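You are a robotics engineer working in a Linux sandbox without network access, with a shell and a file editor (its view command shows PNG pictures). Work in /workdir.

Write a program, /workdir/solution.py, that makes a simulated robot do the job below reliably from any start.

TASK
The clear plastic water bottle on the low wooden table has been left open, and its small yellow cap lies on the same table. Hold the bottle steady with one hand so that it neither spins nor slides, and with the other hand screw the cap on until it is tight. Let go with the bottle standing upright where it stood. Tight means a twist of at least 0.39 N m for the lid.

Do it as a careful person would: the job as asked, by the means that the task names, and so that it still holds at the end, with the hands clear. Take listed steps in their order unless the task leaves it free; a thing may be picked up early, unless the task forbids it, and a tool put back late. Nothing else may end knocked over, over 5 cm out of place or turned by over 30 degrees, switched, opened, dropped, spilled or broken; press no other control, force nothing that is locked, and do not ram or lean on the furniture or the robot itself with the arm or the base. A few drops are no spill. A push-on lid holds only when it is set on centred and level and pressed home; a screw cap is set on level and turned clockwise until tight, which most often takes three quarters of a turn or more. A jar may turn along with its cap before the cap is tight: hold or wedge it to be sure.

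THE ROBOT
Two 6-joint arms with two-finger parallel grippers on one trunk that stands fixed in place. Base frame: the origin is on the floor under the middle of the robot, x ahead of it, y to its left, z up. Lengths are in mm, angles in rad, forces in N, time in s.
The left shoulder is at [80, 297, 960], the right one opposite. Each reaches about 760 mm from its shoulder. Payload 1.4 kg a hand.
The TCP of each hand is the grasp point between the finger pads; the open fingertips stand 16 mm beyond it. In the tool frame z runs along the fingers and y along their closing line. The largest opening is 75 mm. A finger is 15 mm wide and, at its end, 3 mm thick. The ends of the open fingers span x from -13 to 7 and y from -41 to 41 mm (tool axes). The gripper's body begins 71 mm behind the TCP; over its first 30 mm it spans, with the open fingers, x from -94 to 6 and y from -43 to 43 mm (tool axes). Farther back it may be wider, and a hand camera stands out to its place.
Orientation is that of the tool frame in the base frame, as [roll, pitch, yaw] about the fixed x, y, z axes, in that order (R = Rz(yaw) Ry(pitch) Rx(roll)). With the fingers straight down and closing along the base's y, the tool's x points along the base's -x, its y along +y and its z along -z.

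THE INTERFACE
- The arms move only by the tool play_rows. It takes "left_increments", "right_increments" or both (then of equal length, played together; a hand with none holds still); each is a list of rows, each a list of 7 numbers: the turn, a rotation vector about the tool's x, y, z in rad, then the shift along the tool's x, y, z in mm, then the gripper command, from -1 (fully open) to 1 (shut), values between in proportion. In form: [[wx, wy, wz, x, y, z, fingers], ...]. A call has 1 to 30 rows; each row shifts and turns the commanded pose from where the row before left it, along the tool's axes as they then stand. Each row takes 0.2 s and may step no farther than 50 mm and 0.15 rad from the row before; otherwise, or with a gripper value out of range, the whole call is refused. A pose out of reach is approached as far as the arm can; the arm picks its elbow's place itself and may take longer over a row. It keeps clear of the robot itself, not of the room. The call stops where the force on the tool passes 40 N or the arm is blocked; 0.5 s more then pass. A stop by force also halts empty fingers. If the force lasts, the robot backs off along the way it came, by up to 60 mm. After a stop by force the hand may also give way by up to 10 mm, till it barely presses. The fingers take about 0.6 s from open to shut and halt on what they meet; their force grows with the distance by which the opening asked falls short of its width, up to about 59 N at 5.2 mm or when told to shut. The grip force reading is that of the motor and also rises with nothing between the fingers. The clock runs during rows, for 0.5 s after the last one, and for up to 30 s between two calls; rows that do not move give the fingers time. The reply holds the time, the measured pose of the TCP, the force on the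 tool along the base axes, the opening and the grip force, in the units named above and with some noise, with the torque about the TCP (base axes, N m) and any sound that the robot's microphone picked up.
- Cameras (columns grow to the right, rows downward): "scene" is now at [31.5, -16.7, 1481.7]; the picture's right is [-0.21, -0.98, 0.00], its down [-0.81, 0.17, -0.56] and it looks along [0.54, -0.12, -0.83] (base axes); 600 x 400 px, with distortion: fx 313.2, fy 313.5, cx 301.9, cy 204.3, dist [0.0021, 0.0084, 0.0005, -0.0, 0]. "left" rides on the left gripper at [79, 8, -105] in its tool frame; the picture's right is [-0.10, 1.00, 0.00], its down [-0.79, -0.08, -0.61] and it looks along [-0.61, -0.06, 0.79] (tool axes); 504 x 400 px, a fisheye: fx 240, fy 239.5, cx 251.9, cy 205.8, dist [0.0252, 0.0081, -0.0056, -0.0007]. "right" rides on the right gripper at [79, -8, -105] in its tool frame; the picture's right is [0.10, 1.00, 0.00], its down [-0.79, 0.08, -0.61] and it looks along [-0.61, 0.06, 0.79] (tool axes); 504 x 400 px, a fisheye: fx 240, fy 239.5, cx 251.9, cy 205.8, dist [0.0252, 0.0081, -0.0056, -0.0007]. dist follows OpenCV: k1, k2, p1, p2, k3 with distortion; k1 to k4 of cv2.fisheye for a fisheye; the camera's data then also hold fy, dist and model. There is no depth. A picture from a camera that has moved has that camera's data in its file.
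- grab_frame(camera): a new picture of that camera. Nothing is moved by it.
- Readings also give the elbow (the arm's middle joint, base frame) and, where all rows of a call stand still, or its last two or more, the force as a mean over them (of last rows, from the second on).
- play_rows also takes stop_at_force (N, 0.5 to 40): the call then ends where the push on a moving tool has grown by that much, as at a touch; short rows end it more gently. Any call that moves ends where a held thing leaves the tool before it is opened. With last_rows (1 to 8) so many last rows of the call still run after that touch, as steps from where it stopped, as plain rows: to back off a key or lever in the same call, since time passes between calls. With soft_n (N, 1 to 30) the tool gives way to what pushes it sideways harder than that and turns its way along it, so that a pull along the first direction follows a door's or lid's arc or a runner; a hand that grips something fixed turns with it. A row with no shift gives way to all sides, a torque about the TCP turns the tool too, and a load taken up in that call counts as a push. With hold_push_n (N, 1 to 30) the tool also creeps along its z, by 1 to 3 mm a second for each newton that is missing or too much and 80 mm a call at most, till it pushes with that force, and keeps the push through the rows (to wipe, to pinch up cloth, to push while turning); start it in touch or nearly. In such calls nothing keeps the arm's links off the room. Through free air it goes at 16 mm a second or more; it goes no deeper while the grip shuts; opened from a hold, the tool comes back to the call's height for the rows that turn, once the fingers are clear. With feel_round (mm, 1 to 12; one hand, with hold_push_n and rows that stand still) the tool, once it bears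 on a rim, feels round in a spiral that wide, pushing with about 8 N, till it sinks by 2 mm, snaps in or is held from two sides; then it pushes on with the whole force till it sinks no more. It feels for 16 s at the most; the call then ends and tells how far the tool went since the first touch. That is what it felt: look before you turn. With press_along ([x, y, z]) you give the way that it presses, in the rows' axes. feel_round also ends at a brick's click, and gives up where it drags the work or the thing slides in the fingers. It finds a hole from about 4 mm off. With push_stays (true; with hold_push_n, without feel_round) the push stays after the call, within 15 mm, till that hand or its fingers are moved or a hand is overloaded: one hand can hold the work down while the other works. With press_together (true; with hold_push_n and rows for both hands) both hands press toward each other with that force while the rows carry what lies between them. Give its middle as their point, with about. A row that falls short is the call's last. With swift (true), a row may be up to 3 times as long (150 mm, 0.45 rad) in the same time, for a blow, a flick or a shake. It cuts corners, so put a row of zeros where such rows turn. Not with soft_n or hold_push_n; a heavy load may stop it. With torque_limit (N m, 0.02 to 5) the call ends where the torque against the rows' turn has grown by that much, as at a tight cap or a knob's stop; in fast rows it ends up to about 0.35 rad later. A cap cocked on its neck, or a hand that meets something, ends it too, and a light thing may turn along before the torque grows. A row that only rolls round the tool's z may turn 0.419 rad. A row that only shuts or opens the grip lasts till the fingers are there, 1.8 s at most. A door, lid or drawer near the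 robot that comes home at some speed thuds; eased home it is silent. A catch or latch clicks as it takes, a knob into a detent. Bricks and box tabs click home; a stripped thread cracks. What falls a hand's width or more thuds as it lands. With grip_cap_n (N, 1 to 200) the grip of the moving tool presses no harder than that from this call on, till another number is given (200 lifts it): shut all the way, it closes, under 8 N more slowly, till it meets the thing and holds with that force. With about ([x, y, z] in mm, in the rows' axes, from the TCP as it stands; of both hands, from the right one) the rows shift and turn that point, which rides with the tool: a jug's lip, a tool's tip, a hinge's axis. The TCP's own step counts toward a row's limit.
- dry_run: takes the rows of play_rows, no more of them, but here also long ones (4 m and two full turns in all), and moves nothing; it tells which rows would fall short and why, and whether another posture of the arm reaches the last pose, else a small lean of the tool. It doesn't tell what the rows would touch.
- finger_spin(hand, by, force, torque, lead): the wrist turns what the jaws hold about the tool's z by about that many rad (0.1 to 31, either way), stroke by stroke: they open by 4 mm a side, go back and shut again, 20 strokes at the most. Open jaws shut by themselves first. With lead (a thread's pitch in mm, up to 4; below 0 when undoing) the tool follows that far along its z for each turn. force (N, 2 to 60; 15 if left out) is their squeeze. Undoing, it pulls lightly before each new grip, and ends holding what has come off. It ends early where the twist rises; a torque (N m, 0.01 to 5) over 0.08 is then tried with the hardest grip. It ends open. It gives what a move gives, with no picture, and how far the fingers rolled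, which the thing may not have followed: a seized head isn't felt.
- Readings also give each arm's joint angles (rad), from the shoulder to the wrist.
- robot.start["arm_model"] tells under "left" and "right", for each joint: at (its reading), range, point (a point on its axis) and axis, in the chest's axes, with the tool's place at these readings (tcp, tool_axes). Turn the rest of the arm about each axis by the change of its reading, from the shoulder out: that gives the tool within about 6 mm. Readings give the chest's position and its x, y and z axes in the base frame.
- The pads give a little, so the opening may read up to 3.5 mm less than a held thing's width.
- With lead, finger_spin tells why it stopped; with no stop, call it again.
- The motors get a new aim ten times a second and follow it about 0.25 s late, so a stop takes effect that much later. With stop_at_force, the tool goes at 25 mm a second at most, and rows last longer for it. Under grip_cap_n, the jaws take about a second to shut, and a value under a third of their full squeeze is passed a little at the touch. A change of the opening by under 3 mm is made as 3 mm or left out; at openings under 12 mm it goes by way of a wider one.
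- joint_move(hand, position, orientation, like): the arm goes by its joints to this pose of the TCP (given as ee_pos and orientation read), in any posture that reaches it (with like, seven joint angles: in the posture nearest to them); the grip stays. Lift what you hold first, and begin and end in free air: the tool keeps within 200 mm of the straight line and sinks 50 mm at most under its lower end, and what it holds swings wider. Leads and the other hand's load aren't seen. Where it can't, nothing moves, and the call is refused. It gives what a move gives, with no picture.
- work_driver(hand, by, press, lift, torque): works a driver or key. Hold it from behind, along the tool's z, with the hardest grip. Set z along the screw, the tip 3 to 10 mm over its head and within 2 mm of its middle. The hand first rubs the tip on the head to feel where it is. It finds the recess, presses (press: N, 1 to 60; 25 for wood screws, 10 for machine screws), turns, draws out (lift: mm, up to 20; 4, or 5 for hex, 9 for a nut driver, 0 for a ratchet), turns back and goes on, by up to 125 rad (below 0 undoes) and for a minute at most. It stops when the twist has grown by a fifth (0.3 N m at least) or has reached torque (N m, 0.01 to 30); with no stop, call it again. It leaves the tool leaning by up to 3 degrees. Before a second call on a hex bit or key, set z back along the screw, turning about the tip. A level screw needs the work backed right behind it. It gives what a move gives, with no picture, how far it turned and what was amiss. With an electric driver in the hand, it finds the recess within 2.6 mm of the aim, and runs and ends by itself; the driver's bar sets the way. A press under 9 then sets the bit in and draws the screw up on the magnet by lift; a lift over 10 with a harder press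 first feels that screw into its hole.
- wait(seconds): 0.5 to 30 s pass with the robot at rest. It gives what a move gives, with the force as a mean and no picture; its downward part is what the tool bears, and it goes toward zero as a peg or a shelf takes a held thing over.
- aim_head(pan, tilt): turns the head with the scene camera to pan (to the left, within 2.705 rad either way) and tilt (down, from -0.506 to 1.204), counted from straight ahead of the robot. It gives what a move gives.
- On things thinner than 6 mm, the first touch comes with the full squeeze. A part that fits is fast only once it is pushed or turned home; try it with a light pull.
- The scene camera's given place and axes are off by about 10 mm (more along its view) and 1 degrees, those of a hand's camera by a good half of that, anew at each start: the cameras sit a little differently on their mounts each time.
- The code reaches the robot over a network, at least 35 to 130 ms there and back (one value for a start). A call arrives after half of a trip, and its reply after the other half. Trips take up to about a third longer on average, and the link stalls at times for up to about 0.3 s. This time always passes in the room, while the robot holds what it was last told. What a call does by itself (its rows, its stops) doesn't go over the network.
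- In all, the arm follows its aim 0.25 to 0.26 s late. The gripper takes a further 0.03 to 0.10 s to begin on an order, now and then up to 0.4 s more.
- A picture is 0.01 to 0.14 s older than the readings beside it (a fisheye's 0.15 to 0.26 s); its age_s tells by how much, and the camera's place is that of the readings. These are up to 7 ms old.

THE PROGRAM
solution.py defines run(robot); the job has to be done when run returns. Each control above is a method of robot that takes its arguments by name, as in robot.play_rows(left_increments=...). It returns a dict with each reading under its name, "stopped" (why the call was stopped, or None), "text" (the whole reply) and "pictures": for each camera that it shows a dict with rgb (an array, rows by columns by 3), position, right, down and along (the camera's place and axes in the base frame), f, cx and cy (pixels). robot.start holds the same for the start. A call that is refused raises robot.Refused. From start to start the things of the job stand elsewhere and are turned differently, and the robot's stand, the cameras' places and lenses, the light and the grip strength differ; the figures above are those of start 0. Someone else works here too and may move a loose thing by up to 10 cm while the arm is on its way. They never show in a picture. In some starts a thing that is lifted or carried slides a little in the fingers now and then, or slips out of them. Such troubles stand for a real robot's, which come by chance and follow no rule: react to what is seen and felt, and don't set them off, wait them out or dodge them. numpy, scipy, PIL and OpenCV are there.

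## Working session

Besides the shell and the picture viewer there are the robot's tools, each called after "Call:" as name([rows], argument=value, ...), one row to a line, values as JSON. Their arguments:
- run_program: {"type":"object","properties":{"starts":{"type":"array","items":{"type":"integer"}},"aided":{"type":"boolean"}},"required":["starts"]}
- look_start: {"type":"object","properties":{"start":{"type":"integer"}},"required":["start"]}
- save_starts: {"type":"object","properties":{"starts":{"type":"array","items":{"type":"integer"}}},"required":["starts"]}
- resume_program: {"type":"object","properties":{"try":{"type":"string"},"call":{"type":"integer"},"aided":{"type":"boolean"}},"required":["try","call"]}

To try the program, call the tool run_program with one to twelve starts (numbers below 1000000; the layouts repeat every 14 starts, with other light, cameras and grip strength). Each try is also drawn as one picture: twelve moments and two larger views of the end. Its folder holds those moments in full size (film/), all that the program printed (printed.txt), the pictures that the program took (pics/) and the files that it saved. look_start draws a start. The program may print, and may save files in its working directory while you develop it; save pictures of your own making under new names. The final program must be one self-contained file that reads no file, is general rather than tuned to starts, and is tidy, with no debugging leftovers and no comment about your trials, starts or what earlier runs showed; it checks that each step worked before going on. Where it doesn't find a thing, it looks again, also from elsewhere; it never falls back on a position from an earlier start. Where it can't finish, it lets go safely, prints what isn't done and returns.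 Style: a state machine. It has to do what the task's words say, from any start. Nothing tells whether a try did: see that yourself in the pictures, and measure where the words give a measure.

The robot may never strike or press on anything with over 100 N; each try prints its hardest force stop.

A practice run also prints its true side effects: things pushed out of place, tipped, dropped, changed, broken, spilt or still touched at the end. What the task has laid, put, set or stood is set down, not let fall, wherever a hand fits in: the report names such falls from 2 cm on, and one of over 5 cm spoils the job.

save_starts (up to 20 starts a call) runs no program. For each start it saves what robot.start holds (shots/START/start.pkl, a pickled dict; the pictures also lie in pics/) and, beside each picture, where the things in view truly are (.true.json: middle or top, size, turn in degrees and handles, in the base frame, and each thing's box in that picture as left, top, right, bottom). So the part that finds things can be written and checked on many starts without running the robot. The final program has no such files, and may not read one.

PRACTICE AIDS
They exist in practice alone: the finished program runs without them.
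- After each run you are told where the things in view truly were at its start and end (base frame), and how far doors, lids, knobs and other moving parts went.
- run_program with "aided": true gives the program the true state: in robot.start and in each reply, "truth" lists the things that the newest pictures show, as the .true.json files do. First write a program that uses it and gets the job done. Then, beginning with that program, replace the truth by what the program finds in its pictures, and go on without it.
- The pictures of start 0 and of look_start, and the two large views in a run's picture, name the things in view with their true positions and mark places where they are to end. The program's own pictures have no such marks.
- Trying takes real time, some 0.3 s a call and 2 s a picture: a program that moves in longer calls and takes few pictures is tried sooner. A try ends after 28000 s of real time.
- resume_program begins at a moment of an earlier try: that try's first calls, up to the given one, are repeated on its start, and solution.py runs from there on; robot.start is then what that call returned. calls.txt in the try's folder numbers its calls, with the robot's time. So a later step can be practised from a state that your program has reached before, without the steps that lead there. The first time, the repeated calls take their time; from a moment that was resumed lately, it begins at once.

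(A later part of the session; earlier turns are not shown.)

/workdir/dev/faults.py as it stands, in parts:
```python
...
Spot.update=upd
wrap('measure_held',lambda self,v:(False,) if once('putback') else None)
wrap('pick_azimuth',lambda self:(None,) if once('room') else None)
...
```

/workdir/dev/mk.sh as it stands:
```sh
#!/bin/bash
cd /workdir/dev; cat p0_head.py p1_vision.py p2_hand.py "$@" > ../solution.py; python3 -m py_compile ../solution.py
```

Call:
run_program(starts=[7012,7013,83217,150934,264881,377402,419656,538119,642773,750248,861535,993060])

```text
start 7012: the program ran to its end; ended at 203 s after 178 calls; force stops 0; side effects: none; picture: runs/029_start7012/film.png
truly, at the start (base frame, mm): water bottle middle [447.0, 155.0, 556.0], turned -126.0 degrees; lid middle [440.0, -70.0, 456.0], turned 180.0 degrees; storage bin lid middle [722.0, -35.0, 645.0], turned 180.0 degrees; paper bundle middle [723.0, -157.0, 564.0], turned -88.0 degrees; paper bundle middle [723.0, -155.0, 540.0], turned -89.0 degrees; storage bin middle [722.0, -35.0, 550.0], turned 180.0 degrees; paper bundle middle [720.0, -156.0, 515.0], turned -91.0 degrees
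truly, at the end (base frame, mm): water bottle middle [444.0, 153.0, 556.0], turned -126.0 degrees; lid middle [444.0, 153.0, 660.0], turned -57.0 degrees; paper bundle middle [724.0, 88.0, 566.0], turned -88.0 degrees; storage bin lid middle [722.0, -35.0, 645.0], turned 180.0 degrees; paper bundle middle [721.0, 88.0, 546.0], turned -90.0 degrees; paper bundle middle [720.0, 86.0, 525.0], turned -90.0 degrees; paper bundle middle [725.0, 89.0, 506.0], turned -90.0 degrees; paper bundle middle [722.0, 89.0, 485.0], turned -90.0 degrees; storage bin middle [722.0, -35.0, 550.0], turned 180.0 degrees; paper bundle middle [723.0, 87.0, 463.0], turned -89.0 degrees
Done: the cap is tight, at about 0.68 N m, and the bottle stands free.

start 7013: the program ran to its end; ended at 194 s after 161 calls; force stops 0; side effects: none; picture: runs/029_start7013/film.png
truly, at the start (base frame, mm): water bottle middle [450.0, 70.0, 556.0], turned 69.0 degrees; storage bin lid middle [722.0, -85.0, 645.0], turned 180.0 degrees; lid middle [440.0, -120.0, 456.0], turned 180.0 degrees; storage bin middle [722.0, -85.0, 550.0], turned 180.0 degrees; paper bundle middle [720.0, -206.0, 515.0], turned -91.0 degrees; paper bundle middle [725.0, -205.0, 490.0], turned -89.0 degrees; paper bundle middle [720.0, 36.0, 525.0], turned -90.0 degrees; paper bundle middle [722.0, -204.0, 465.0], turned -89.0 degrees
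truly, at the end (base frame, mm): water bottle middle [451.0, 66.0, 556.0], turned 67.0 degrees; lid middle [451.0, 66.0, 660.0], turned -55.0 degrees; storage bin lid middle [722.0, -85.0, 645.0], turned 180.0 degrees; paper bundle middle [724.0, 38.0, 566.0], turned -88.0 degrees; paper bundle middle [721.0, 38.0, 546.0], turned -90.0 degrees; paper bundle middle [720.0, 36.0, 525.0], turned -90.0 degrees; paper bundle middle [725.0, 39.0, 506.0], turned -90.0 degrees; paper bundle middle [722.0, 39.0, 485.0], turned -90.0 degrees; storage bin middle [722.0, -85.0, 550.0], turned 180.0 degrees; paper bundle middle [723.0, 37.0, 463.0], turned -89.0 degrees; paper bundle middle [723.0, -207.0, 564.0], turned -88.0 degrees
Done: the cap is tight, at about 0.56 N m, and the bottle stands free.

start 83217: the program ran to its end; ended at 222 s after 173 calls; force stops 0; side effects: none; picture: runs/029_start83217/film.png
truly, at the start (base frame, mm): water bottle middle [430.0, 140.0, 556.0], turned 116.0 degrees; lid middle [440.0, -20.0, 456.0], turned -180.0 degrees; storage bin lid middle [722.0, 15.0, 645.0], turned -180.0 degrees; paper bundle middle [723.0, -106.0, 564.0], turned -88.0 degrees; printer front door middle [411.0, -455.0, 598.0], turned to -0.0 degrees (shut 0.0, open 88.0); paper bundle middle [723.0, -105.0, 540.0], turned -89.0 degrees; paper bundle middle [720.0, -106.0, 515.0], turned -91.0 degrees; printed page middle [575.0, -455.0, 655.0], its own corners [[436.0, -347.0, 655.0], [436.0, -563.0, 655.0], [715.0, -563.0, 655.0], [715.0, -347.0, 655.0]], 100% lying open
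truly, at the end (base frame, mm): water bottle middle [432.0, 139.0, 556.0], turned 115.0 degrees; lid middle [432.0, 139.0, 660.0], turned -61.0 degrees; storage bin lid middle [722.0, 15.0, 645.0], turned -180.0 degrees; paper bundle middle [724.0, 138.0, 566.0], turned -88.0 degrees; paper bundle middle [721.0, 138.0, 546.0], turned -90.0 degrees; paper bundle middle [720.0, 137.0, 525.0], turned -90.0 degrees; paper bundle middle [725.0, 139.0, 506.0], turned -90.0 degrees; storage bin middle [722.0, 15.0, 550.0], turned -180.0 degrees; paper bundle middle [722.0, 139.0, 485.0], turned -90.0 degrees; paper bundle middle [723.0, 138.0, 463.0], turned -89.0 degrees; paper bundle middle [723.0, -106.0, 564.0], turned -88.0 degrees; paper bundle middle [723.0, -105.0, 540.0], turned -89.0 degrees
truly, parts that move: printer front door turns from 0 (shut) to 88 (open) degrees: -0 at the start, -0 to -0 on the way, -0 at the end
Done: the cap is tight, at about 0.61 N m, and the bottle stands free.

start 150934: the program ran to its end; ended at 203 s after 162 calls; force stops 0; side effects: none; picture: runs/029_start150934/film.png
truly, at the start (base frame, mm): water bottle middle [477.0, 97.0, 556.0], turned -153.0 degrees; lid middle [490.0, -70.0, 456.0], turned 180.0 degrees; printer front door middle [461.0, -505.0, 598.0], turned to -0.0 degrees (shut 0.0, open 88.0)
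truly, at the end (base frame, mm): water bottle middle [480.0, 96.0, 556.0], turned -152.0 degrees; lid middle [480.0, 96.0, 660.0], turned -55.0 degrees; storage bin lid middle [772.0, -35.0, 645.0], turned 180.0 degrees; paper bundle middle [774.0, 88.0, 566.0], turned -88.0 degrees; paper bundle middle [771.0, 88.0, 546.0], turned -90.0 degrees; paper bundle middle [770.0, 86.0, 525.0], turned -90.0 degrees; paper bundle middle [775.0, 89.0, 506.0], turned -90.0 degrees; storage bin middle [772.0, -35.0, 550.0], turned 180.0 degrees; paper bundle middle [772.0, 89.0, 485.0], turned -90.0 degrees; paper bundle middle [773.0, 87.0, 463.0], turned -89.0 degrees; paper bundle middle [773.0, -157.0, 564.0], turned -88.0 degrees
truly, parts that move: printer front door turns from 0 (shut) to 88 (open) degrees: -0 at the start, -0 to -0 on the way, -0 at the end
Done: the cap is tight, at about 0.56 N m, and the bottle stands free.

start 264881: the program ran to its end; ended at 187 s after 151 calls; force stops 0; side effects: none; picture: runs/029_start264881/film.png
truly, at the start (base frame, mm): water bottle middle [430.0, 140.0, 556.0], turned 115.0 degrees; lid middle [440.0, -20.0, 456.0], turned 180.0 degrees
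truly, at the end (base frame, mm): water bottle middle [433.0, 140.0, 556.0], turned 116.0 degrees; lid middle [433.0, 140.0, 660.0], turned -55.0 degrees; storage bin lid middle [722.0, 15.0, 645.0], turned 180.0 degrees; paper bundle middle [724.0, 138.0, 566.0], turned -88.0 degrees; paper bundle middle [721.0, 138.0, 546.0], turned -90.0 degrees; paper bundle middle [720.0, 136.0, 525.0], turned -90.0 degrees; paper bundle middle [725.0, 139.0, 506.0], turned -90.0 degrees; storage bin middle [722.0, 15.0, 550.0], turned 180.0 degrees; paper bundle middle [722.0, 139.0, 485.0], turned -90.0 degrees; paper bundle middle [723.0, 137.0, 463.0], turned -89.0 degrees; paper bundle middle [723.0, -107.0, 564.0], turned -88.0 degrees; paper bundle middle [723.0, -105.0, 540.0], turned -89.0 degrees
Done: the cap is tight, at about 0.61 N m, and the bottle stands free.

start 377402: the program ran to its end; ended at 176 s after 144 calls; force stops 0; side effects: none; picture: runs/029_start377402/film.png
truly, at the start (base frame, mm): water bottle middle [495.0, -17.0, 556.0], turned -12.0 degrees; lid middle [490.0, -120.0, 456.0], turned 180.0 degrees
truly, at the end (base frame, mm): water bottle middle [495.0, -17.0, 556.0], turned -12.0 degrees; lid middle [495.0, -17.0, 660.0], turned -72.0 degrees; storage bin lid middle [772.0, -85.0, 645.0], turned 180.0 degrees; paper bundle middle [774.0, 38.0, 566.0], turned -88.0 degrees; paper bundle middle [771.0, 38.0, 546.0], turned -90.0 degrees; paper bundle middle [770.0, 36.0, 525.0], turned -90.0 degrees; storage bin middle [772.0, -85.0, 550.0], turned 180.0 degrees; paper bundle middle [775.0, 39.0, 506.0], turned -90.0 degrees; paper bundle middle [772.0, 39.0, 485.0], turned -90.0 degrees; paper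 bundle middle [773.0, -207.0, 564.0], turned -88.0 degrees; paper bundle middle [773.0, -205.0, 540.0], turned -89.0 degrees; paper bundle middle [773.0, 37.0, 463.0], turned -89.0 degrees; paper bundle middle [770.0, -206.0, 515.0], turned -91.0 degrees; paper bundle middle [775.0, -205.0, 490.0], turned -89.0 degrees
Done: the cap is tight, at about 0.61 N m, and the bottle stands free.

start 419656: the program ran to its end; ended at 164 s after 134 calls; force stops 0; side effects: none; picture: runs/029_start419656/film.png
truly, at the start (base frame, mm): water bottle middle [512.0, 77.0, 556.0], turned 75.0 degrees; lid middle [490.0, -20.0, 456.0], turned 180.0 degrees
truly, at the end (base frame, mm): water bottle middle [514.0, 76.0, 556.0], turned 75.0 degrees; lid middle [514.0, 76.0, 660.0], turned -63.0 degrees; storage bin lid middle [772.0, 15.0, 645.0], turned 180.0 degrees; paper bundle middle [774.0, 138.0, 566.0], turned -88.0 degrees; paper bundle middle [771.0, 138.0, 546.0], turned -90.0 degrees; paper bundle middle [770.0, 136.0, 525.0], turned -90.0 degrees; storage bin middle [772.0, 15.0, 550.0], turned 180.0 degrees; paper bundle middle [775.0, 139.0, 506.0], turned -90.0 degrees; paper bundle middle [773.0, -107.0, 564.0], turned -88.0 degrees; paper bundle middle [772.0, 139.0, 485.0], turned -90.0 degrees; paper bundle middle [773.0, -105.0, 540.0], turned -89.0 degrees; paper bundle middle [773.0, 137.0, 463.0], turned -89.0 degrees; paper bundle middle [770.0, -106.0, 515.0], turned -91.0 degrees; paper bundle middle [775.0, -105.0, 490.0], turned -89.0 degrees; paper bundle middle [772.0, -104.0, 465.0], turned -89.0 degrees
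truly, parts that move: printer front door turns from 0 (shut) to 88 (open) degrees: -0 at the start, -0 to -0 on the way, -0 at the end
Done: the cap is tight, at about 0.60 N m, and the bottle stands free.

start 538119: the program ran to its end; ended at 204 s after 169 calls; force stops 0; side effects: none; picture: runs/029_start538119/film.png
truly, at the start (base frame, mm): water bottle middle [430.0, 140.0, 556.0], turned 115.0 degrees; lid middle [440.0, -20.0, 456.0], turned 180.0 degrees; paper bundle middle [724.0, 138.0, 566.0], turned -88.0 degrees; storage bin lid middle [722.0, 15.0, 645.0], turned 180.0 degrees; paper bundle middle [721.0, 138.0, 546.0], turned -90.0 degrees; paper bundle middle [720.0, 136.0, 525.0], turned -90.0 degrees; paper bundle middle [725.0, 139.0, 506.0], turned -90.0 degrees; paper bundle middle [722.0, 139.0, 485.0], turned -90.0 degrees
truly, at the end (base frame, mm): water bottle middle [429.0, 139.0, 556.0], turned 116.0 degrees; lid middle [429.0, 139.0, 660.0], turned -56.0 degrees; storage bin lid middle [722.0, 15.0, 645.0], turned 180.0 degrees; paper bundle middle [724.0, 138.0, 566.0], turned -88.0 degrees; paper bundle middle [721.0, 138.0, 546.0], turned -90.0 degrees; paper bundle middle [720.0, 136.0, 525.0], turned -90.0 degrees; paper bundle middle [725.0, 139.0, 506.0], turned -90.0 degrees; storage bin middle [722.0, 15.0, 550.0], turned 180.0 degrees; paper bundle middle [722.0, 139.0, 485.0], turned -90.0 degrees; paper bundle middle [723.0, 137.0, 463.0], turned -89.0 degrees; paper bundle middle [723.0, -107.0, 564.0], turned -88.0 degrees; paper bundle middle [723.0, -105.0, 540.0], turned -89.0 degrees
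truly, parts that move: printer front door turns from 0 (shut) to 88 (open) degrees: -0 at the start, -0 to -0 on the way, -0 at the end
Done: the cap is tight, at about 0.56 N m, and the bottle stands free.

start 642773: the program ran to its end; ended at 172 s after 141 calls; force stops 0; side effects: none; picture: runs/029_start642773/film.png
truly, at the start (base frame, mm): water bottle middle [450.0, 32.0, 556.0], turned -91.0 degrees; printer front door middle [461.0, -505.0, 598.0], turned to -0.0 degrees (shut 0.0, open 88.0); lid middle [490.0, -70.0, 456.0], turned 180.0 degrees
truly, at the end (base frame, mm): water bottle middle [452.0, 30.0, 556.0], turned -90.0 degrees; lid middle [452.0, 30.0, 660.0], turned -51.0 degrees; storage bin lid middle [772.0, -35.0, 645.0], turned 180.0 degrees; paper bundle middle [774.0, 88.0, 566.0], turned -88.0 degrees; paper bundle middle [771.0, 88.0, 546.0], turned -90.0 degrees; paper bundle middle [770.0, 86.0, 525.0], turned -90.0 degrees; storage bin middle [772.0, -35.0, 550.0], turned 180.0 degrees; paper bundle middle [775.0, 89.0, 506.0], turned -90.0 degrees; paper bundle middle [773.0, -157.0, 564.0], turned -88.0 degrees; paper bundle middle [772.0, 89.0, 485.0], turned -90.0 degrees; paper bundle middle [773.0, -155.0, 540.0], turned -89.0 degrees
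truly, parts that move: printer front door turns from 0 (shut) to 88 (open) degrees: -0 at the start, -0 to -0 on the way, -0 at the end
Done: the cap is tight, at about 0.59 N m, and the bottle stands free.

start 750248: the program ran to its end; ended at 199 s after 171 calls; force stops 0; side effects: none; picture: runs/029_start750248/film.png
truly, at the start (base frame, mm): water bottle middle [413.0, 29.0, 556.0], turned -168.0 degrees; storage bin lid middle [672.0, -35.0, 645.0], turned 180.0 degrees; lid middle [390.0, -70.0, 456.0], turned 180.0 degrees; printed page middle [525.0, -505.0, 655.0], its own corners [[385.0, -397.0, 655.0], [385.0, -613.0, 655.0], [664.0, -613.0, 655.0], [664.0, -397.0, 655.0]], 100% lying open
truly, at the end (base frame, mm): water bottle middle [411.0, 28.0, 556.0], turned -172.0 degrees; lid middle [411.0, 28.0, 660.0], turned -66.0 degrees; storage bin lid middle [672.0, -35.0, 645.0], turned 180.0 degrees; paper bundle middle [674.0, 88.0, 566.0], turned -88.0 degrees; paper bundle middle [671.0, 88.0, 546.0], turned -90.0 degrees; paper bundle middle [670.0, 86.0, 525.0], turned -90.0 degrees; storage bin middle [672.0, -35.0, 550.0], turned 180.0 degrees; paper bundle middle [675.0, 89.0, 506.0], turned -90.0 degrees; paper bundle middle [673.0, -157.0, 564.0], turned -88.0 degrees; paper bundle middle [672.0, 89.0, 485.0], turned -90.0 degrees; paper bundle middle [673.0, -155.0, 540.0], turned -89.0 degrees; paper bundle middle [673.0, 87.0, 463.0], turned -89.0 degrees; paper bundle middle [670.0, -156.0, 515.0], turned -91.0 degrees; paper bundle middle [675.0, -155.0, 490.0], turned -89.0 degrees; paper bundle middle [672.0, -154.0, 465.0], turned -89.0 degrees
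truly, parts that move: printer front door turns from 0 (shut) to 88 (open) degrees: -0 at the start, -0 to -0 on the way, -0 at the end
Done: the cap is tight, at about 0.58 N m, and the bottle stands free.

start 861535: the program ran to its end; ended at 193 s after 159 calls; force stops 0; side effects: none; picture: runs/029_start861535/film.png
truly, at the start (base frame, mm): water bottle middle [491.0, 176.0, 556.0], turned 158.0 degrees
truly, at the end (base frame, mm): water bottle middle [492.0, 177.0, 556.0], turned 161.0 degrees; lid middle [492.0, 177.0, 660.0], turned -53.0 degrees; paper bundle middle [774.0, 88.0, 566.0], turned -88.0 degrees; paper bundle middle [771.0, 88.0, 546.0], turned -90.0 degrees; storage bin lid middle [772.0, -35.0, 645.0], turned 180.0 degrees; paper bundle middle [770.0, 86.0, 525.0], turned -90.0 degrees; paper bundle middle [775.0, 89.0, 506.0], turned -90.0 degrees; paper bundle middle [772.0, 89.0, 485.0], turned -90.0 degrees; paper bundle middle [773.0, 87.0, 463.0], turned -89.0 degrees; storage bin middle [772.0, -35.0, 550.0], turned 180.0 degrees
Done: the cap is tight, at about 0.60 N m, and the bottle stands free.

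start 993060: the program ran to its end; ended at 218 s after 183 calls; force stops 0; side effects: none; picture: runs/029_start993060/film.png
truly, at the start (base frame, mm): water bottle middle [447.0, 155.0, 556.0], turned -126.0 degrees; lid middle [440.0, -70.0, 456.0], turned 180.0 degrees; storage bin lid middle [722.0, -35.0, 645.0], turned 180.0 degrees; paper bundle middle [723.0, -157.0, 564.0], turned -88.0 degrees; paper bundle middle [723.0, -155.0, 540.0], turned -89.0 degrees
truly, at the end (base frame, mm): water bottle middle [447.0, 153.0, 556.0], turned -126.0 degrees; lid middle [447.0, 153.0, 660.0], turned -55.0 degrees; paper bundle middle [724.0, 88.0, 566.0], turned -88.0 degrees; storage bin lid middle [722.0, -35.0, 645.0], turned 180.0 degrees; paper bundle middle [721.0, 88.0, 546.0], turned -90.0 degrees; paper bundle middle [720.0, 86.0, 525.0], turned -90.0 degrees; paper bundle middle [725.0, 89.0, 506.0], turned -90.0 degrees; paper bundle middle [722.0, 89.0, 485.0], turned -90.0 degrees; storage bin middle [722.0, -35.0, 550.0], turned 180.0 degrees; paper bundle middle [723.0, 87.0, 463.0], turned -89.0 degrees
Done: the cap is tight, at about 0.63 N m, and the bottle stands free.
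```

```bash
cd /workdir; python3 - <<'E'
import ast,re,collections
src=open('solution.py').read(); t=ast.parse(src)
words=collections.Counter(re.findall(r'[A-Za-z_]\w*',src))
defs=set()
for n in ast.walk(t):
    if isinstance(n,(ast.FunctionDef,ast.ClassDef)): defs.add(n.name)
    if isinstance(n,ast.Name) and isinstance(n.ctx,ast.Store): defs.add(n.id)
    if isinstance(n,ast.Attribute) and isinstance(n.ctx,ast.Store): defs.add(n.attr)
    if isinstance(n,(ast.Import,ast.ImportFrom)): defs|={(a.asname or a.name) for a in n.names}
print('used once:',[d for d in defs if words[d]<2])
E
grep -n "print(" solution.py; grep -n "#" solution.py | grep -v -- "-----" | cut -c1-170; cmp solution.py runs/029_start993060/solution.py && echo same
python3 - <<'E'
import glob,cv2,numpy as np
ims=[]
for d in sorted(glob.glob('/workdir/runs/02[89]*')):
    p=sorted(glob.glob(d+'/pics/*right*.png'))[-1]
    im=cv2.imread(p)[::-1,::-1][150:400,127:377].copy(); cv2.putText(im,d.split('start')[-1],(3,14),0,0.5,(0,0,255),1); ims.append(im)
cv2.imwrite('/tmp/a.png',np.vstack([np.hstack(ims[i:i+6]) for i in range(0,24,6)]))
E
```

```text
used once: []
740:            print(f"Not done, the cap is not known to be tight on the standing bottle: {trouble}.")
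986:        print(f"Done: the cap is tight, at about {self.twist:.2f} N m, and the bottle stands free.")
18:# The things of the job; heights count from the bottle's foot.
24:# The hand, in tool axes; a finger's y counts outward from its pad.
30:FAR_ROOM = 70.0  # how far beyond the cap's first place the arm may reach
33:# The left hand takes the bottle from the side, low down; the right hand leans so that its camera looks level.
36:FAR_TILT = 55 * DEG  # for turning the cap of a bottle that stands far off: it keeps the elbow bent
39:# Bare neck between collar and cap: the most that shows under a seated cap, and under one that is screwed home.
41:# The cap's middle over the collar's: while it waits over the rim, and once it has dropped onto the thread.
43:HOVER_SHORT = (6.0, 9.0, 3.0, 6.0, 12.0, 0.0)  # how far short of the neck it comes down, at each attempt
44:# Twists in N m: the cap is tight from 0.39 on, and the readings are coarse.
480:    # Unknown turns: of each joint, of the tool on the wrist, and the play, which is new after each move.
482:    # How far friction keeps each joint behind its command.
657:            if self.follow(divided(gap / 4, 5.0, 0.1) * 4):  # slowly, since the arm overshoots a quick step
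716:        self.home = None  # where the cap was first seen
717:        self.cap = self.bottle = self.neck = None  # the cap; the collar as the left and the right hand see it
719:        self.barred = []  # azimuths from which the hand could not get down to the cap
720:        self.pick_path = None  # the poses by which the cap was picked up, while it is being carried
721:        self.held = self.held_tilt = None  # the cap's middle in tool axes, and the tool's tilt that makes it level
722:        self.tipped = 0.0  # how far the carried cap was last seen tipped in the fingers
723:        self.misses = 0  # how often the cap did not drop onto the neck
724:        self.stroke = self.stroke_ends = None  # azimuths of a stroke, and the collar as it is seen from them
726:        self.upright = None  # how far aside the collar lay in those two views after the first stroke
727:        self.drag = self.stroke_shift = None  # how far a stroke pulls the neck along, and the shift against that
same
```

View /tmp/a.png

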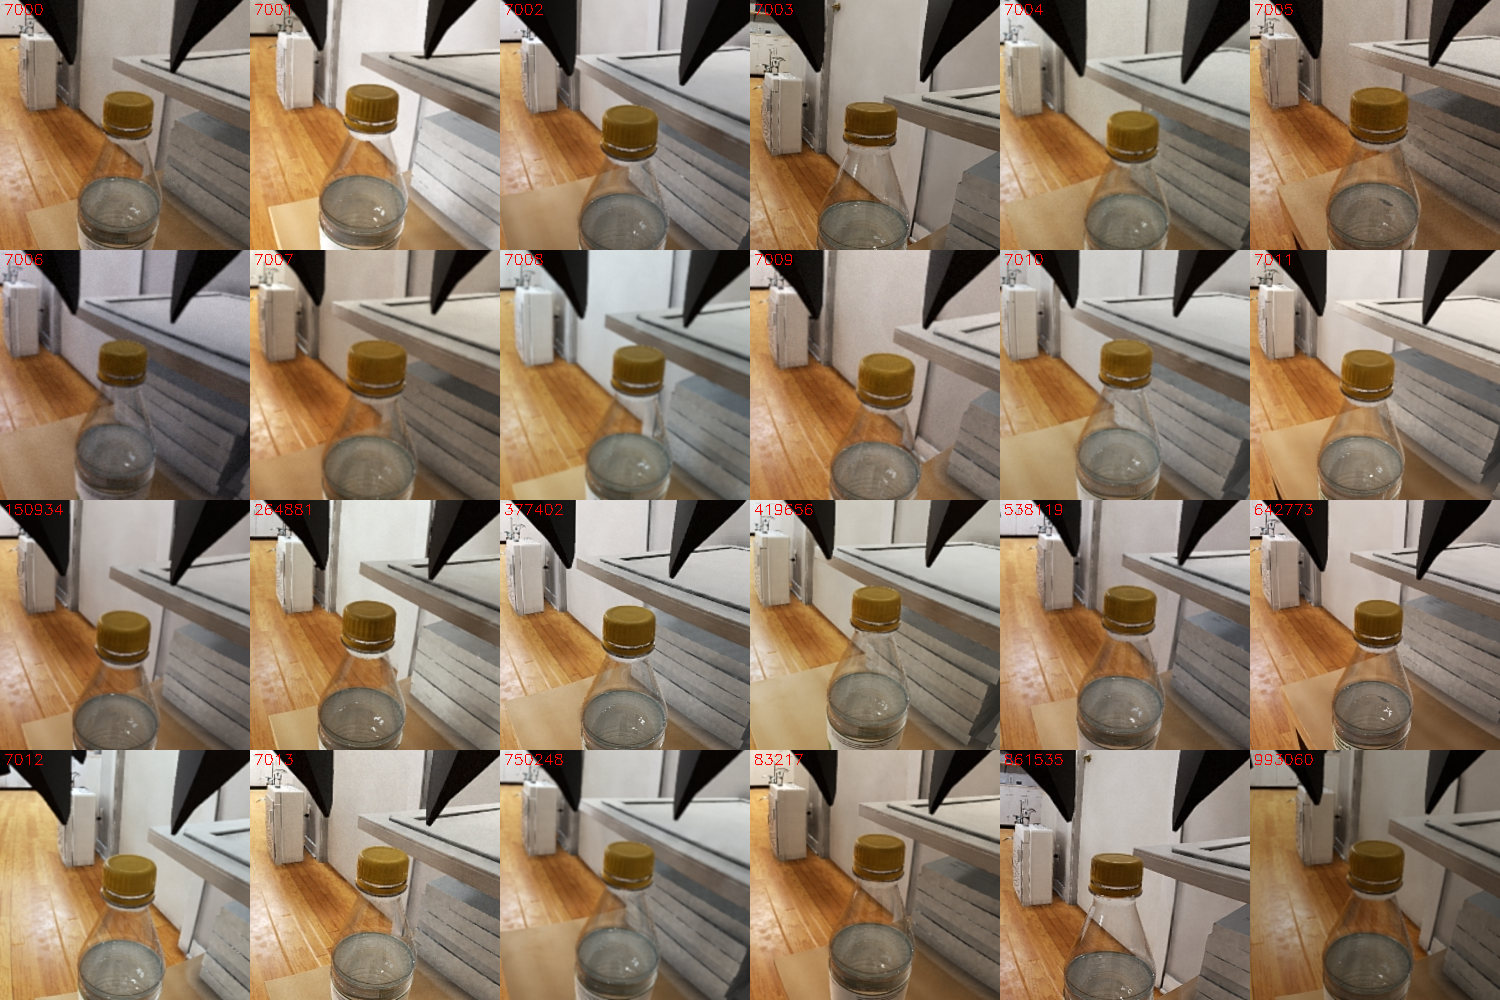

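```bash
cd /workdir/dev; sed -i "s/wrap('measure_held',lambda self,v:/wrap('measure_held',lambda self,v,search:/" faults.py
cat > fl.py <<'E'
FAULTS={0:('putback',),3:('cocked',),7:('drop_set',),8:('cap',np.array([-30.,60.,0.])),9:('bottle',np.array([30.,-60.,0.])),10:('fail_aim',)}
E
./mk.sh p3_job.py dbg.py faults.py fl.py
```

```text
(no output)
```

Call:
run_program(starts=[4200,4203,4207,4208,4209,4210], aided=true)

```text
start 4200: the program ran to its end; ended at 243 s after 204 calls; force stops 0; side effects: none; picture: runs/030_start4200/film.png
truly, at the start (base frame, mm): water bottle middle [477.0, 97.0, 556.0], turned -153.0 degrees; lid middle [490.0, -70.0, 456.0], turned 180.0 degrees; storage bin lid middle [772.0, -35.0, 645.0], turned 180.0 degrees; printer front door middle [461.0, -505.0, 598.0], turned to -0.0 degrees (shut 0.0, open 88.0)
truly, at the end (base frame, mm): water bottle middle [479.0, 94.0, 556.0], turned -151.0 degrees; lid middle [479.0, 94.0, 660.0], turned -54.0 degrees; storage bin lid middle [772.0, -35.0, 645.0], turned 180.0 degrees; paper bundle middle [774.0, 88.0, 566.0], turned -88.0 degrees; paper bundle middle [771.0, 88.0, 546.0], turned -90.0 degrees; paper bundle middle [770.0, 86.0, 525.0], turned -90.0 degrees; paper bundle middle [775.0, 89.0, 506.0], turned -90.0 degrees; storage bin middle [772.0, -35.0, 550.0], turned 180.0 degrees; paper bundle middle [772.0, 89.0, 485.0], turned -90.0 degrees; paper bundle middle [773.0, 87.0, 463.0], turned -89.0 degrees; paper bundle middle [773.0, -157.0, 564.0], turned -88.0 degrees
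truly, parts that move: printer front door turns from 0 (shut) to 88 (open) degrees: -0 at the start, -0 to -0 on the way, -0 at the end
FAULT ('putback',)
Done: the cap is tight, at about 0.60 N m, and the bottle stands free.
.. put_cap_back locate_cap take_cap find_neck S T T T T T turn_cap check_home let_go

start 4203: the program ran to its end; ended at 252 s after 204 calls; force stops 0; side effects: none; picture: runs/030_start4203/film.png
truly, at the start (base frame, mm): water bottle middle [491.0, 176.0, 556.0], turned 158.0 degrees; lid middle [490.0, -70.0, 456.0], turned 180.0 degrees; storage bin lid middle [772.0, -35.0, 645.0], turned 180.0 degrees; paper bundle middle [773.0, -157.0, 564.0], turned -88.0 degrees; printer front door middle [461.0, -505.0, 598.0], turned to -0.0 degrees (shut 0.0, open 88.0)
truly, at the end (base frame, mm): water bottle middle [488.0, 177.0, 556.0], turned 157.0 degrees; lid middle [488.0, 177.0, 660.0], turned -38.0 degrees; paper bundle middle [774.0, 88.0, 566.0], turned -88.0 degrees; storage bin lid middle [772.0, -35.0, 645.0], turned 180.0 degrees; paper bundle middle [771.0, 88.0, 546.0], turned -90.0 degrees; paper bundle middle [770.0, 86.0, 525.0], turned -90.0 degrees; paper bundle middle [775.0, 89.0, 506.0], turned -90.0 degrees; paper bundle middle [772.0, 89.0, 485.0], turned -90.0 degrees; paper bundle middle [773.0, 87.0, 463.0], turned -89.0 degrees; storage bin middle [772.0, -35.0, 550.0], turned 180.0 degrees
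truly, parts that move: printer front door turns from 0 (shut) to 88 (open) degrees: -0 at the start, -0 to -0 on the way, -0 at the end
FAULT ('cocked',)
Done: the cap is tight, at about 0.59 N m, and the bottle stands free.
.. S T T check_home loosen_cap loosen_cap regrip T T T T turn_cap check_home let_go

start 4207: the program ran to its end; ended at 127 s after 121 calls; force stops 0; side effects: water bottle/cap on the floor; picture: runs/030_start4207/film.png
truly, at the start (base frame, mm): water bottle middle [451.0, 23.0, 556.0], turned 87.0 degrees; storage bin lid middle [722.0, -85.0, 645.0], turned 180.0 degrees; paper bundle middle [724.0, 38.0, 566.0], turned -88.0 degrees; lid middle [440.0, -120.0, 456.0], turned 180.0 degrees; paper bundle middle [721.0, 38.0, 546.0], turned -90.0 degrees
truly, at the end (base frame, mm): water bottle middle [453.0, 23.0, 556.0], turned 87.0 degrees; paper bundle middle [724.0, 38.0, 566.0], turned -88.0 degrees; storage bin lid middle [722.0, -85.0, 645.0], turned 180.0 degrees; paper bundle middle [721.0, 38.0, 546.0], turned -90.0 degrees; paper bundle middle [720.0, 36.0, 525.0], turned -90.0 degrees; paper bundle middle [725.0, 39.0, 506.0], turned -90.0 degrees; paper bundle middle [722.0, 39.0, 485.0], turned -90.0 degrees; paper bundle middle [723.0, 37.0, 463.0], turned -89.0 degrees
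truly, parts that move: printer front door turns from 0 (shut) to 88 (open) degrees: -0 at the start, -0 to -0 on the way, -0 at the end; printer paper tray slides from 0 (shut) to 290 (open) mm: 0 at the start, 0 to 0 on the way, 0 at the end
FAULT ('drop_set',)
Not done, the cap is not known to be tight on the standing bottle: the cap is nowhere on the table.
.. S check_neck locate_cap locate_cap stand_down

start 4208: the program ran to its end; ended at 194 s after 166 calls; force stops 0; side effects: none; picture: runs/030_start4208/film.png
truly, at the start (base frame, mm): water bottle middle [457.0, 117.0, 556.0], turned -154.0 degrees; lid middle [440.0, -70.0, 456.0], turned 180.0 degrees; storage bin lid middle [722.0, -35.0, 645.0], turned 180.0 degrees; printer front door middle [411.0, -505.0, 598.0], turned to -0.0 degrees (shut 0.0, open 88.0)
truly, at the end (base frame, mm): water bottle middle [457.0, 113.0, 556.0], turned -153.0 degrees; lid middle [457.0, 113.0, 660.0], turned -53.0 degrees; storage bin lid middle [722.0, -35.0, 645.0], turned 180.0 degrees; paper bundle middle [724.0, 88.0, 566.0], turned -88.0 degrees; paper bundle middle [721.0, 88.0, 546.0], turned -90.0 degrees; paper bundle middle [720.0, 86.0, 525.0], turned -90.0 degrees; paper bundle middle [725.0, 89.0, 506.0], turned -90.0 degrees; paper bundle middle [722.0, 89.0, 485.0], turned -90.0 degrees; storage bin middle [722.0, -35.0, 550.0], turned 180.0 degrees; paper bundle middle [723.0, 87.0, 463.0], turned -89.0 degrees; paper bundle middle [723.0, -157.0, 564.0], turned -88.0 degrees; paper bundle middle [723.0, -155.0, 540.0], turned -89.0 degrees
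truly, parts that move: printer front door turns from 0 (shut) to 88 (open) degrees: -0 at the start, -0 to -0 on the way, -0 at the end
FAULT ('cap', array([-30.,  60.,   0.]))
Done: the cap is tight, at about 0.57 N m, and the bottle stands free.
survey locate_bottle hold_bottle locate_cap take_cap locate_cap take_cap find_neck S T T T T T turn_cap check_home let_go

start 4209: the program ran to its end; ended at 210 s after 171 calls; force stops 0; side effects: none; picture: runs/030_start4209/film.png
truly, at the start (base frame, mm): water bottle middle [483.0, 121.0, 556.0], turned 49.0 degrees; lid middle [490.0, -120.0, 456.0], turned 180.0 degrees
truly, at the end (base frame, mm): water bottle middle [488.0, 117.0, 556.0], turned 47.0 degrees; lid middle [488.0, 117.0, 660.0], turned -56.0 degrees; paper bundle middle [774.0, 38.0, 566.0], turned -88.0 degrees; paper bundle middle [771.0, 38.0, 546.0], turned -90.0 degrees; storage bin lid middle [772.0, -85.0, 645.0], turned 180.0 degrees; paper bundle middle [770.0, 36.0, 525.0], turned -90.0 degrees; paper bundle middle [775.0, 39.0, 506.0], turned -90.0 degrees; paper bundle middle [772.0, 39.0, 485.0], turned -90.0 degrees; paper bundle middle [773.0, 37.0, 463.0], turned -89.0 degrees; storage bin middle [772.0, -85.0, 550.0], turned 180.0 degrees
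FAULT ('bottle', array([ 30., -60.,   0.]))
Done: the cap is tight, at about 0.62 N m, and the bottle stands free.
survey locate_bottle hold_bottle locate_bottle hold_bottle locate_cap take_cap find_neck S T T T T T turn_cap check_home let_go

start 4210: the program ran to its end; ended at 98 s after 81 calls; force stops 0; side effects: none; picture: runs/030_start4210/film.png
truly, at the start (base frame, mm): water bottle middle [466.0, 29.0, 556.0], turned -3.0 degrees; lid middle [440.0, -70.0, 456.0], turned 180.0 degrees; storage bin lid middle [722.0, -35.0, 645.0], turned 180.0 degrees; printer front door middle [411.0, -505.0, 598.0], turned to -0.0 degrees (shut 0.0, open 88.0); paper bundle middle [723.0, -157.0, 564.0], turned -88.0 degrees; printed page middle [575.0, -505.0, 655.0], its own corners [[435.0, -397.0, 655.0], [435.0, -613.0, 655.0], [714.0, -613.0, 655.0], [714.0, -397.0, 655.0]], 100% lying open; paper bundle middle [723.0, -155.0, 540.0], turned -89.0 degrees
truly, at the end (base frame, mm): water bottle middle [466.0, 29.0, 556.0], turned -3.0 degrees; lid middle [444.0, -68.0, 456.0], turned -179.0 degrees; paper bundle middle [724.0, 88.0, 566.0], turned -88.0 degrees; storage bin lid middle [722.0, -35.0, 645.0], turned 180.0 degrees; paper bundle middle [721.0, 88.0, 546.0], turned -90.0 degrees; paper bundle middle [720.0, 86.0, 525.0], turned -90.0 degrees; paper bundle middle [725.0, 89.0, 506.0], turned -90.0 degrees; paper bundle middle [722.0, 89.0, 485.0], turned -90.0 degrees; paper bundle middle [723.0, -157.0, 564.0], turned -88.0 degrees; storage bin middle [722.0, -35.0, 550.0], turned 180.0 degrees; paper bundle middle [723.0, 87.0, 463.0], turned -89.0 degrees; paper bundle middle [723.0, -155.0, 540.0], turned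 -89.0 degrees; paper bundle middle [720.0, -156.0, 515.0], turned -91.0 degrees; paper bundle middle [725.0, -155.0, 490.0], turned -89.0 degrees; printer front door middle [411.0, -505.0, 598.0], turned to -0.0 degrees (shut 0.0, open 88.0)
truly, parts that move: printer front door turns from 0 (shut) to 88 (open) degrees: -0 at the start, -0 to -0 on the way, -0 at the end
FAULT ('fail_aim',)
Not done, the cap is not known to be tight on the standing bottle: faked.
.. stand_down
```

```bash
cd /workdir/dev; ./mk.sh p3_job.py; cd ..; cmp solution.py runs/029_start993060/solution.py && echo "identical to the tested final"; tail -4 solution.py
```

```text
identical to the tested final


def run(robot):
    Job(robot).run()
```

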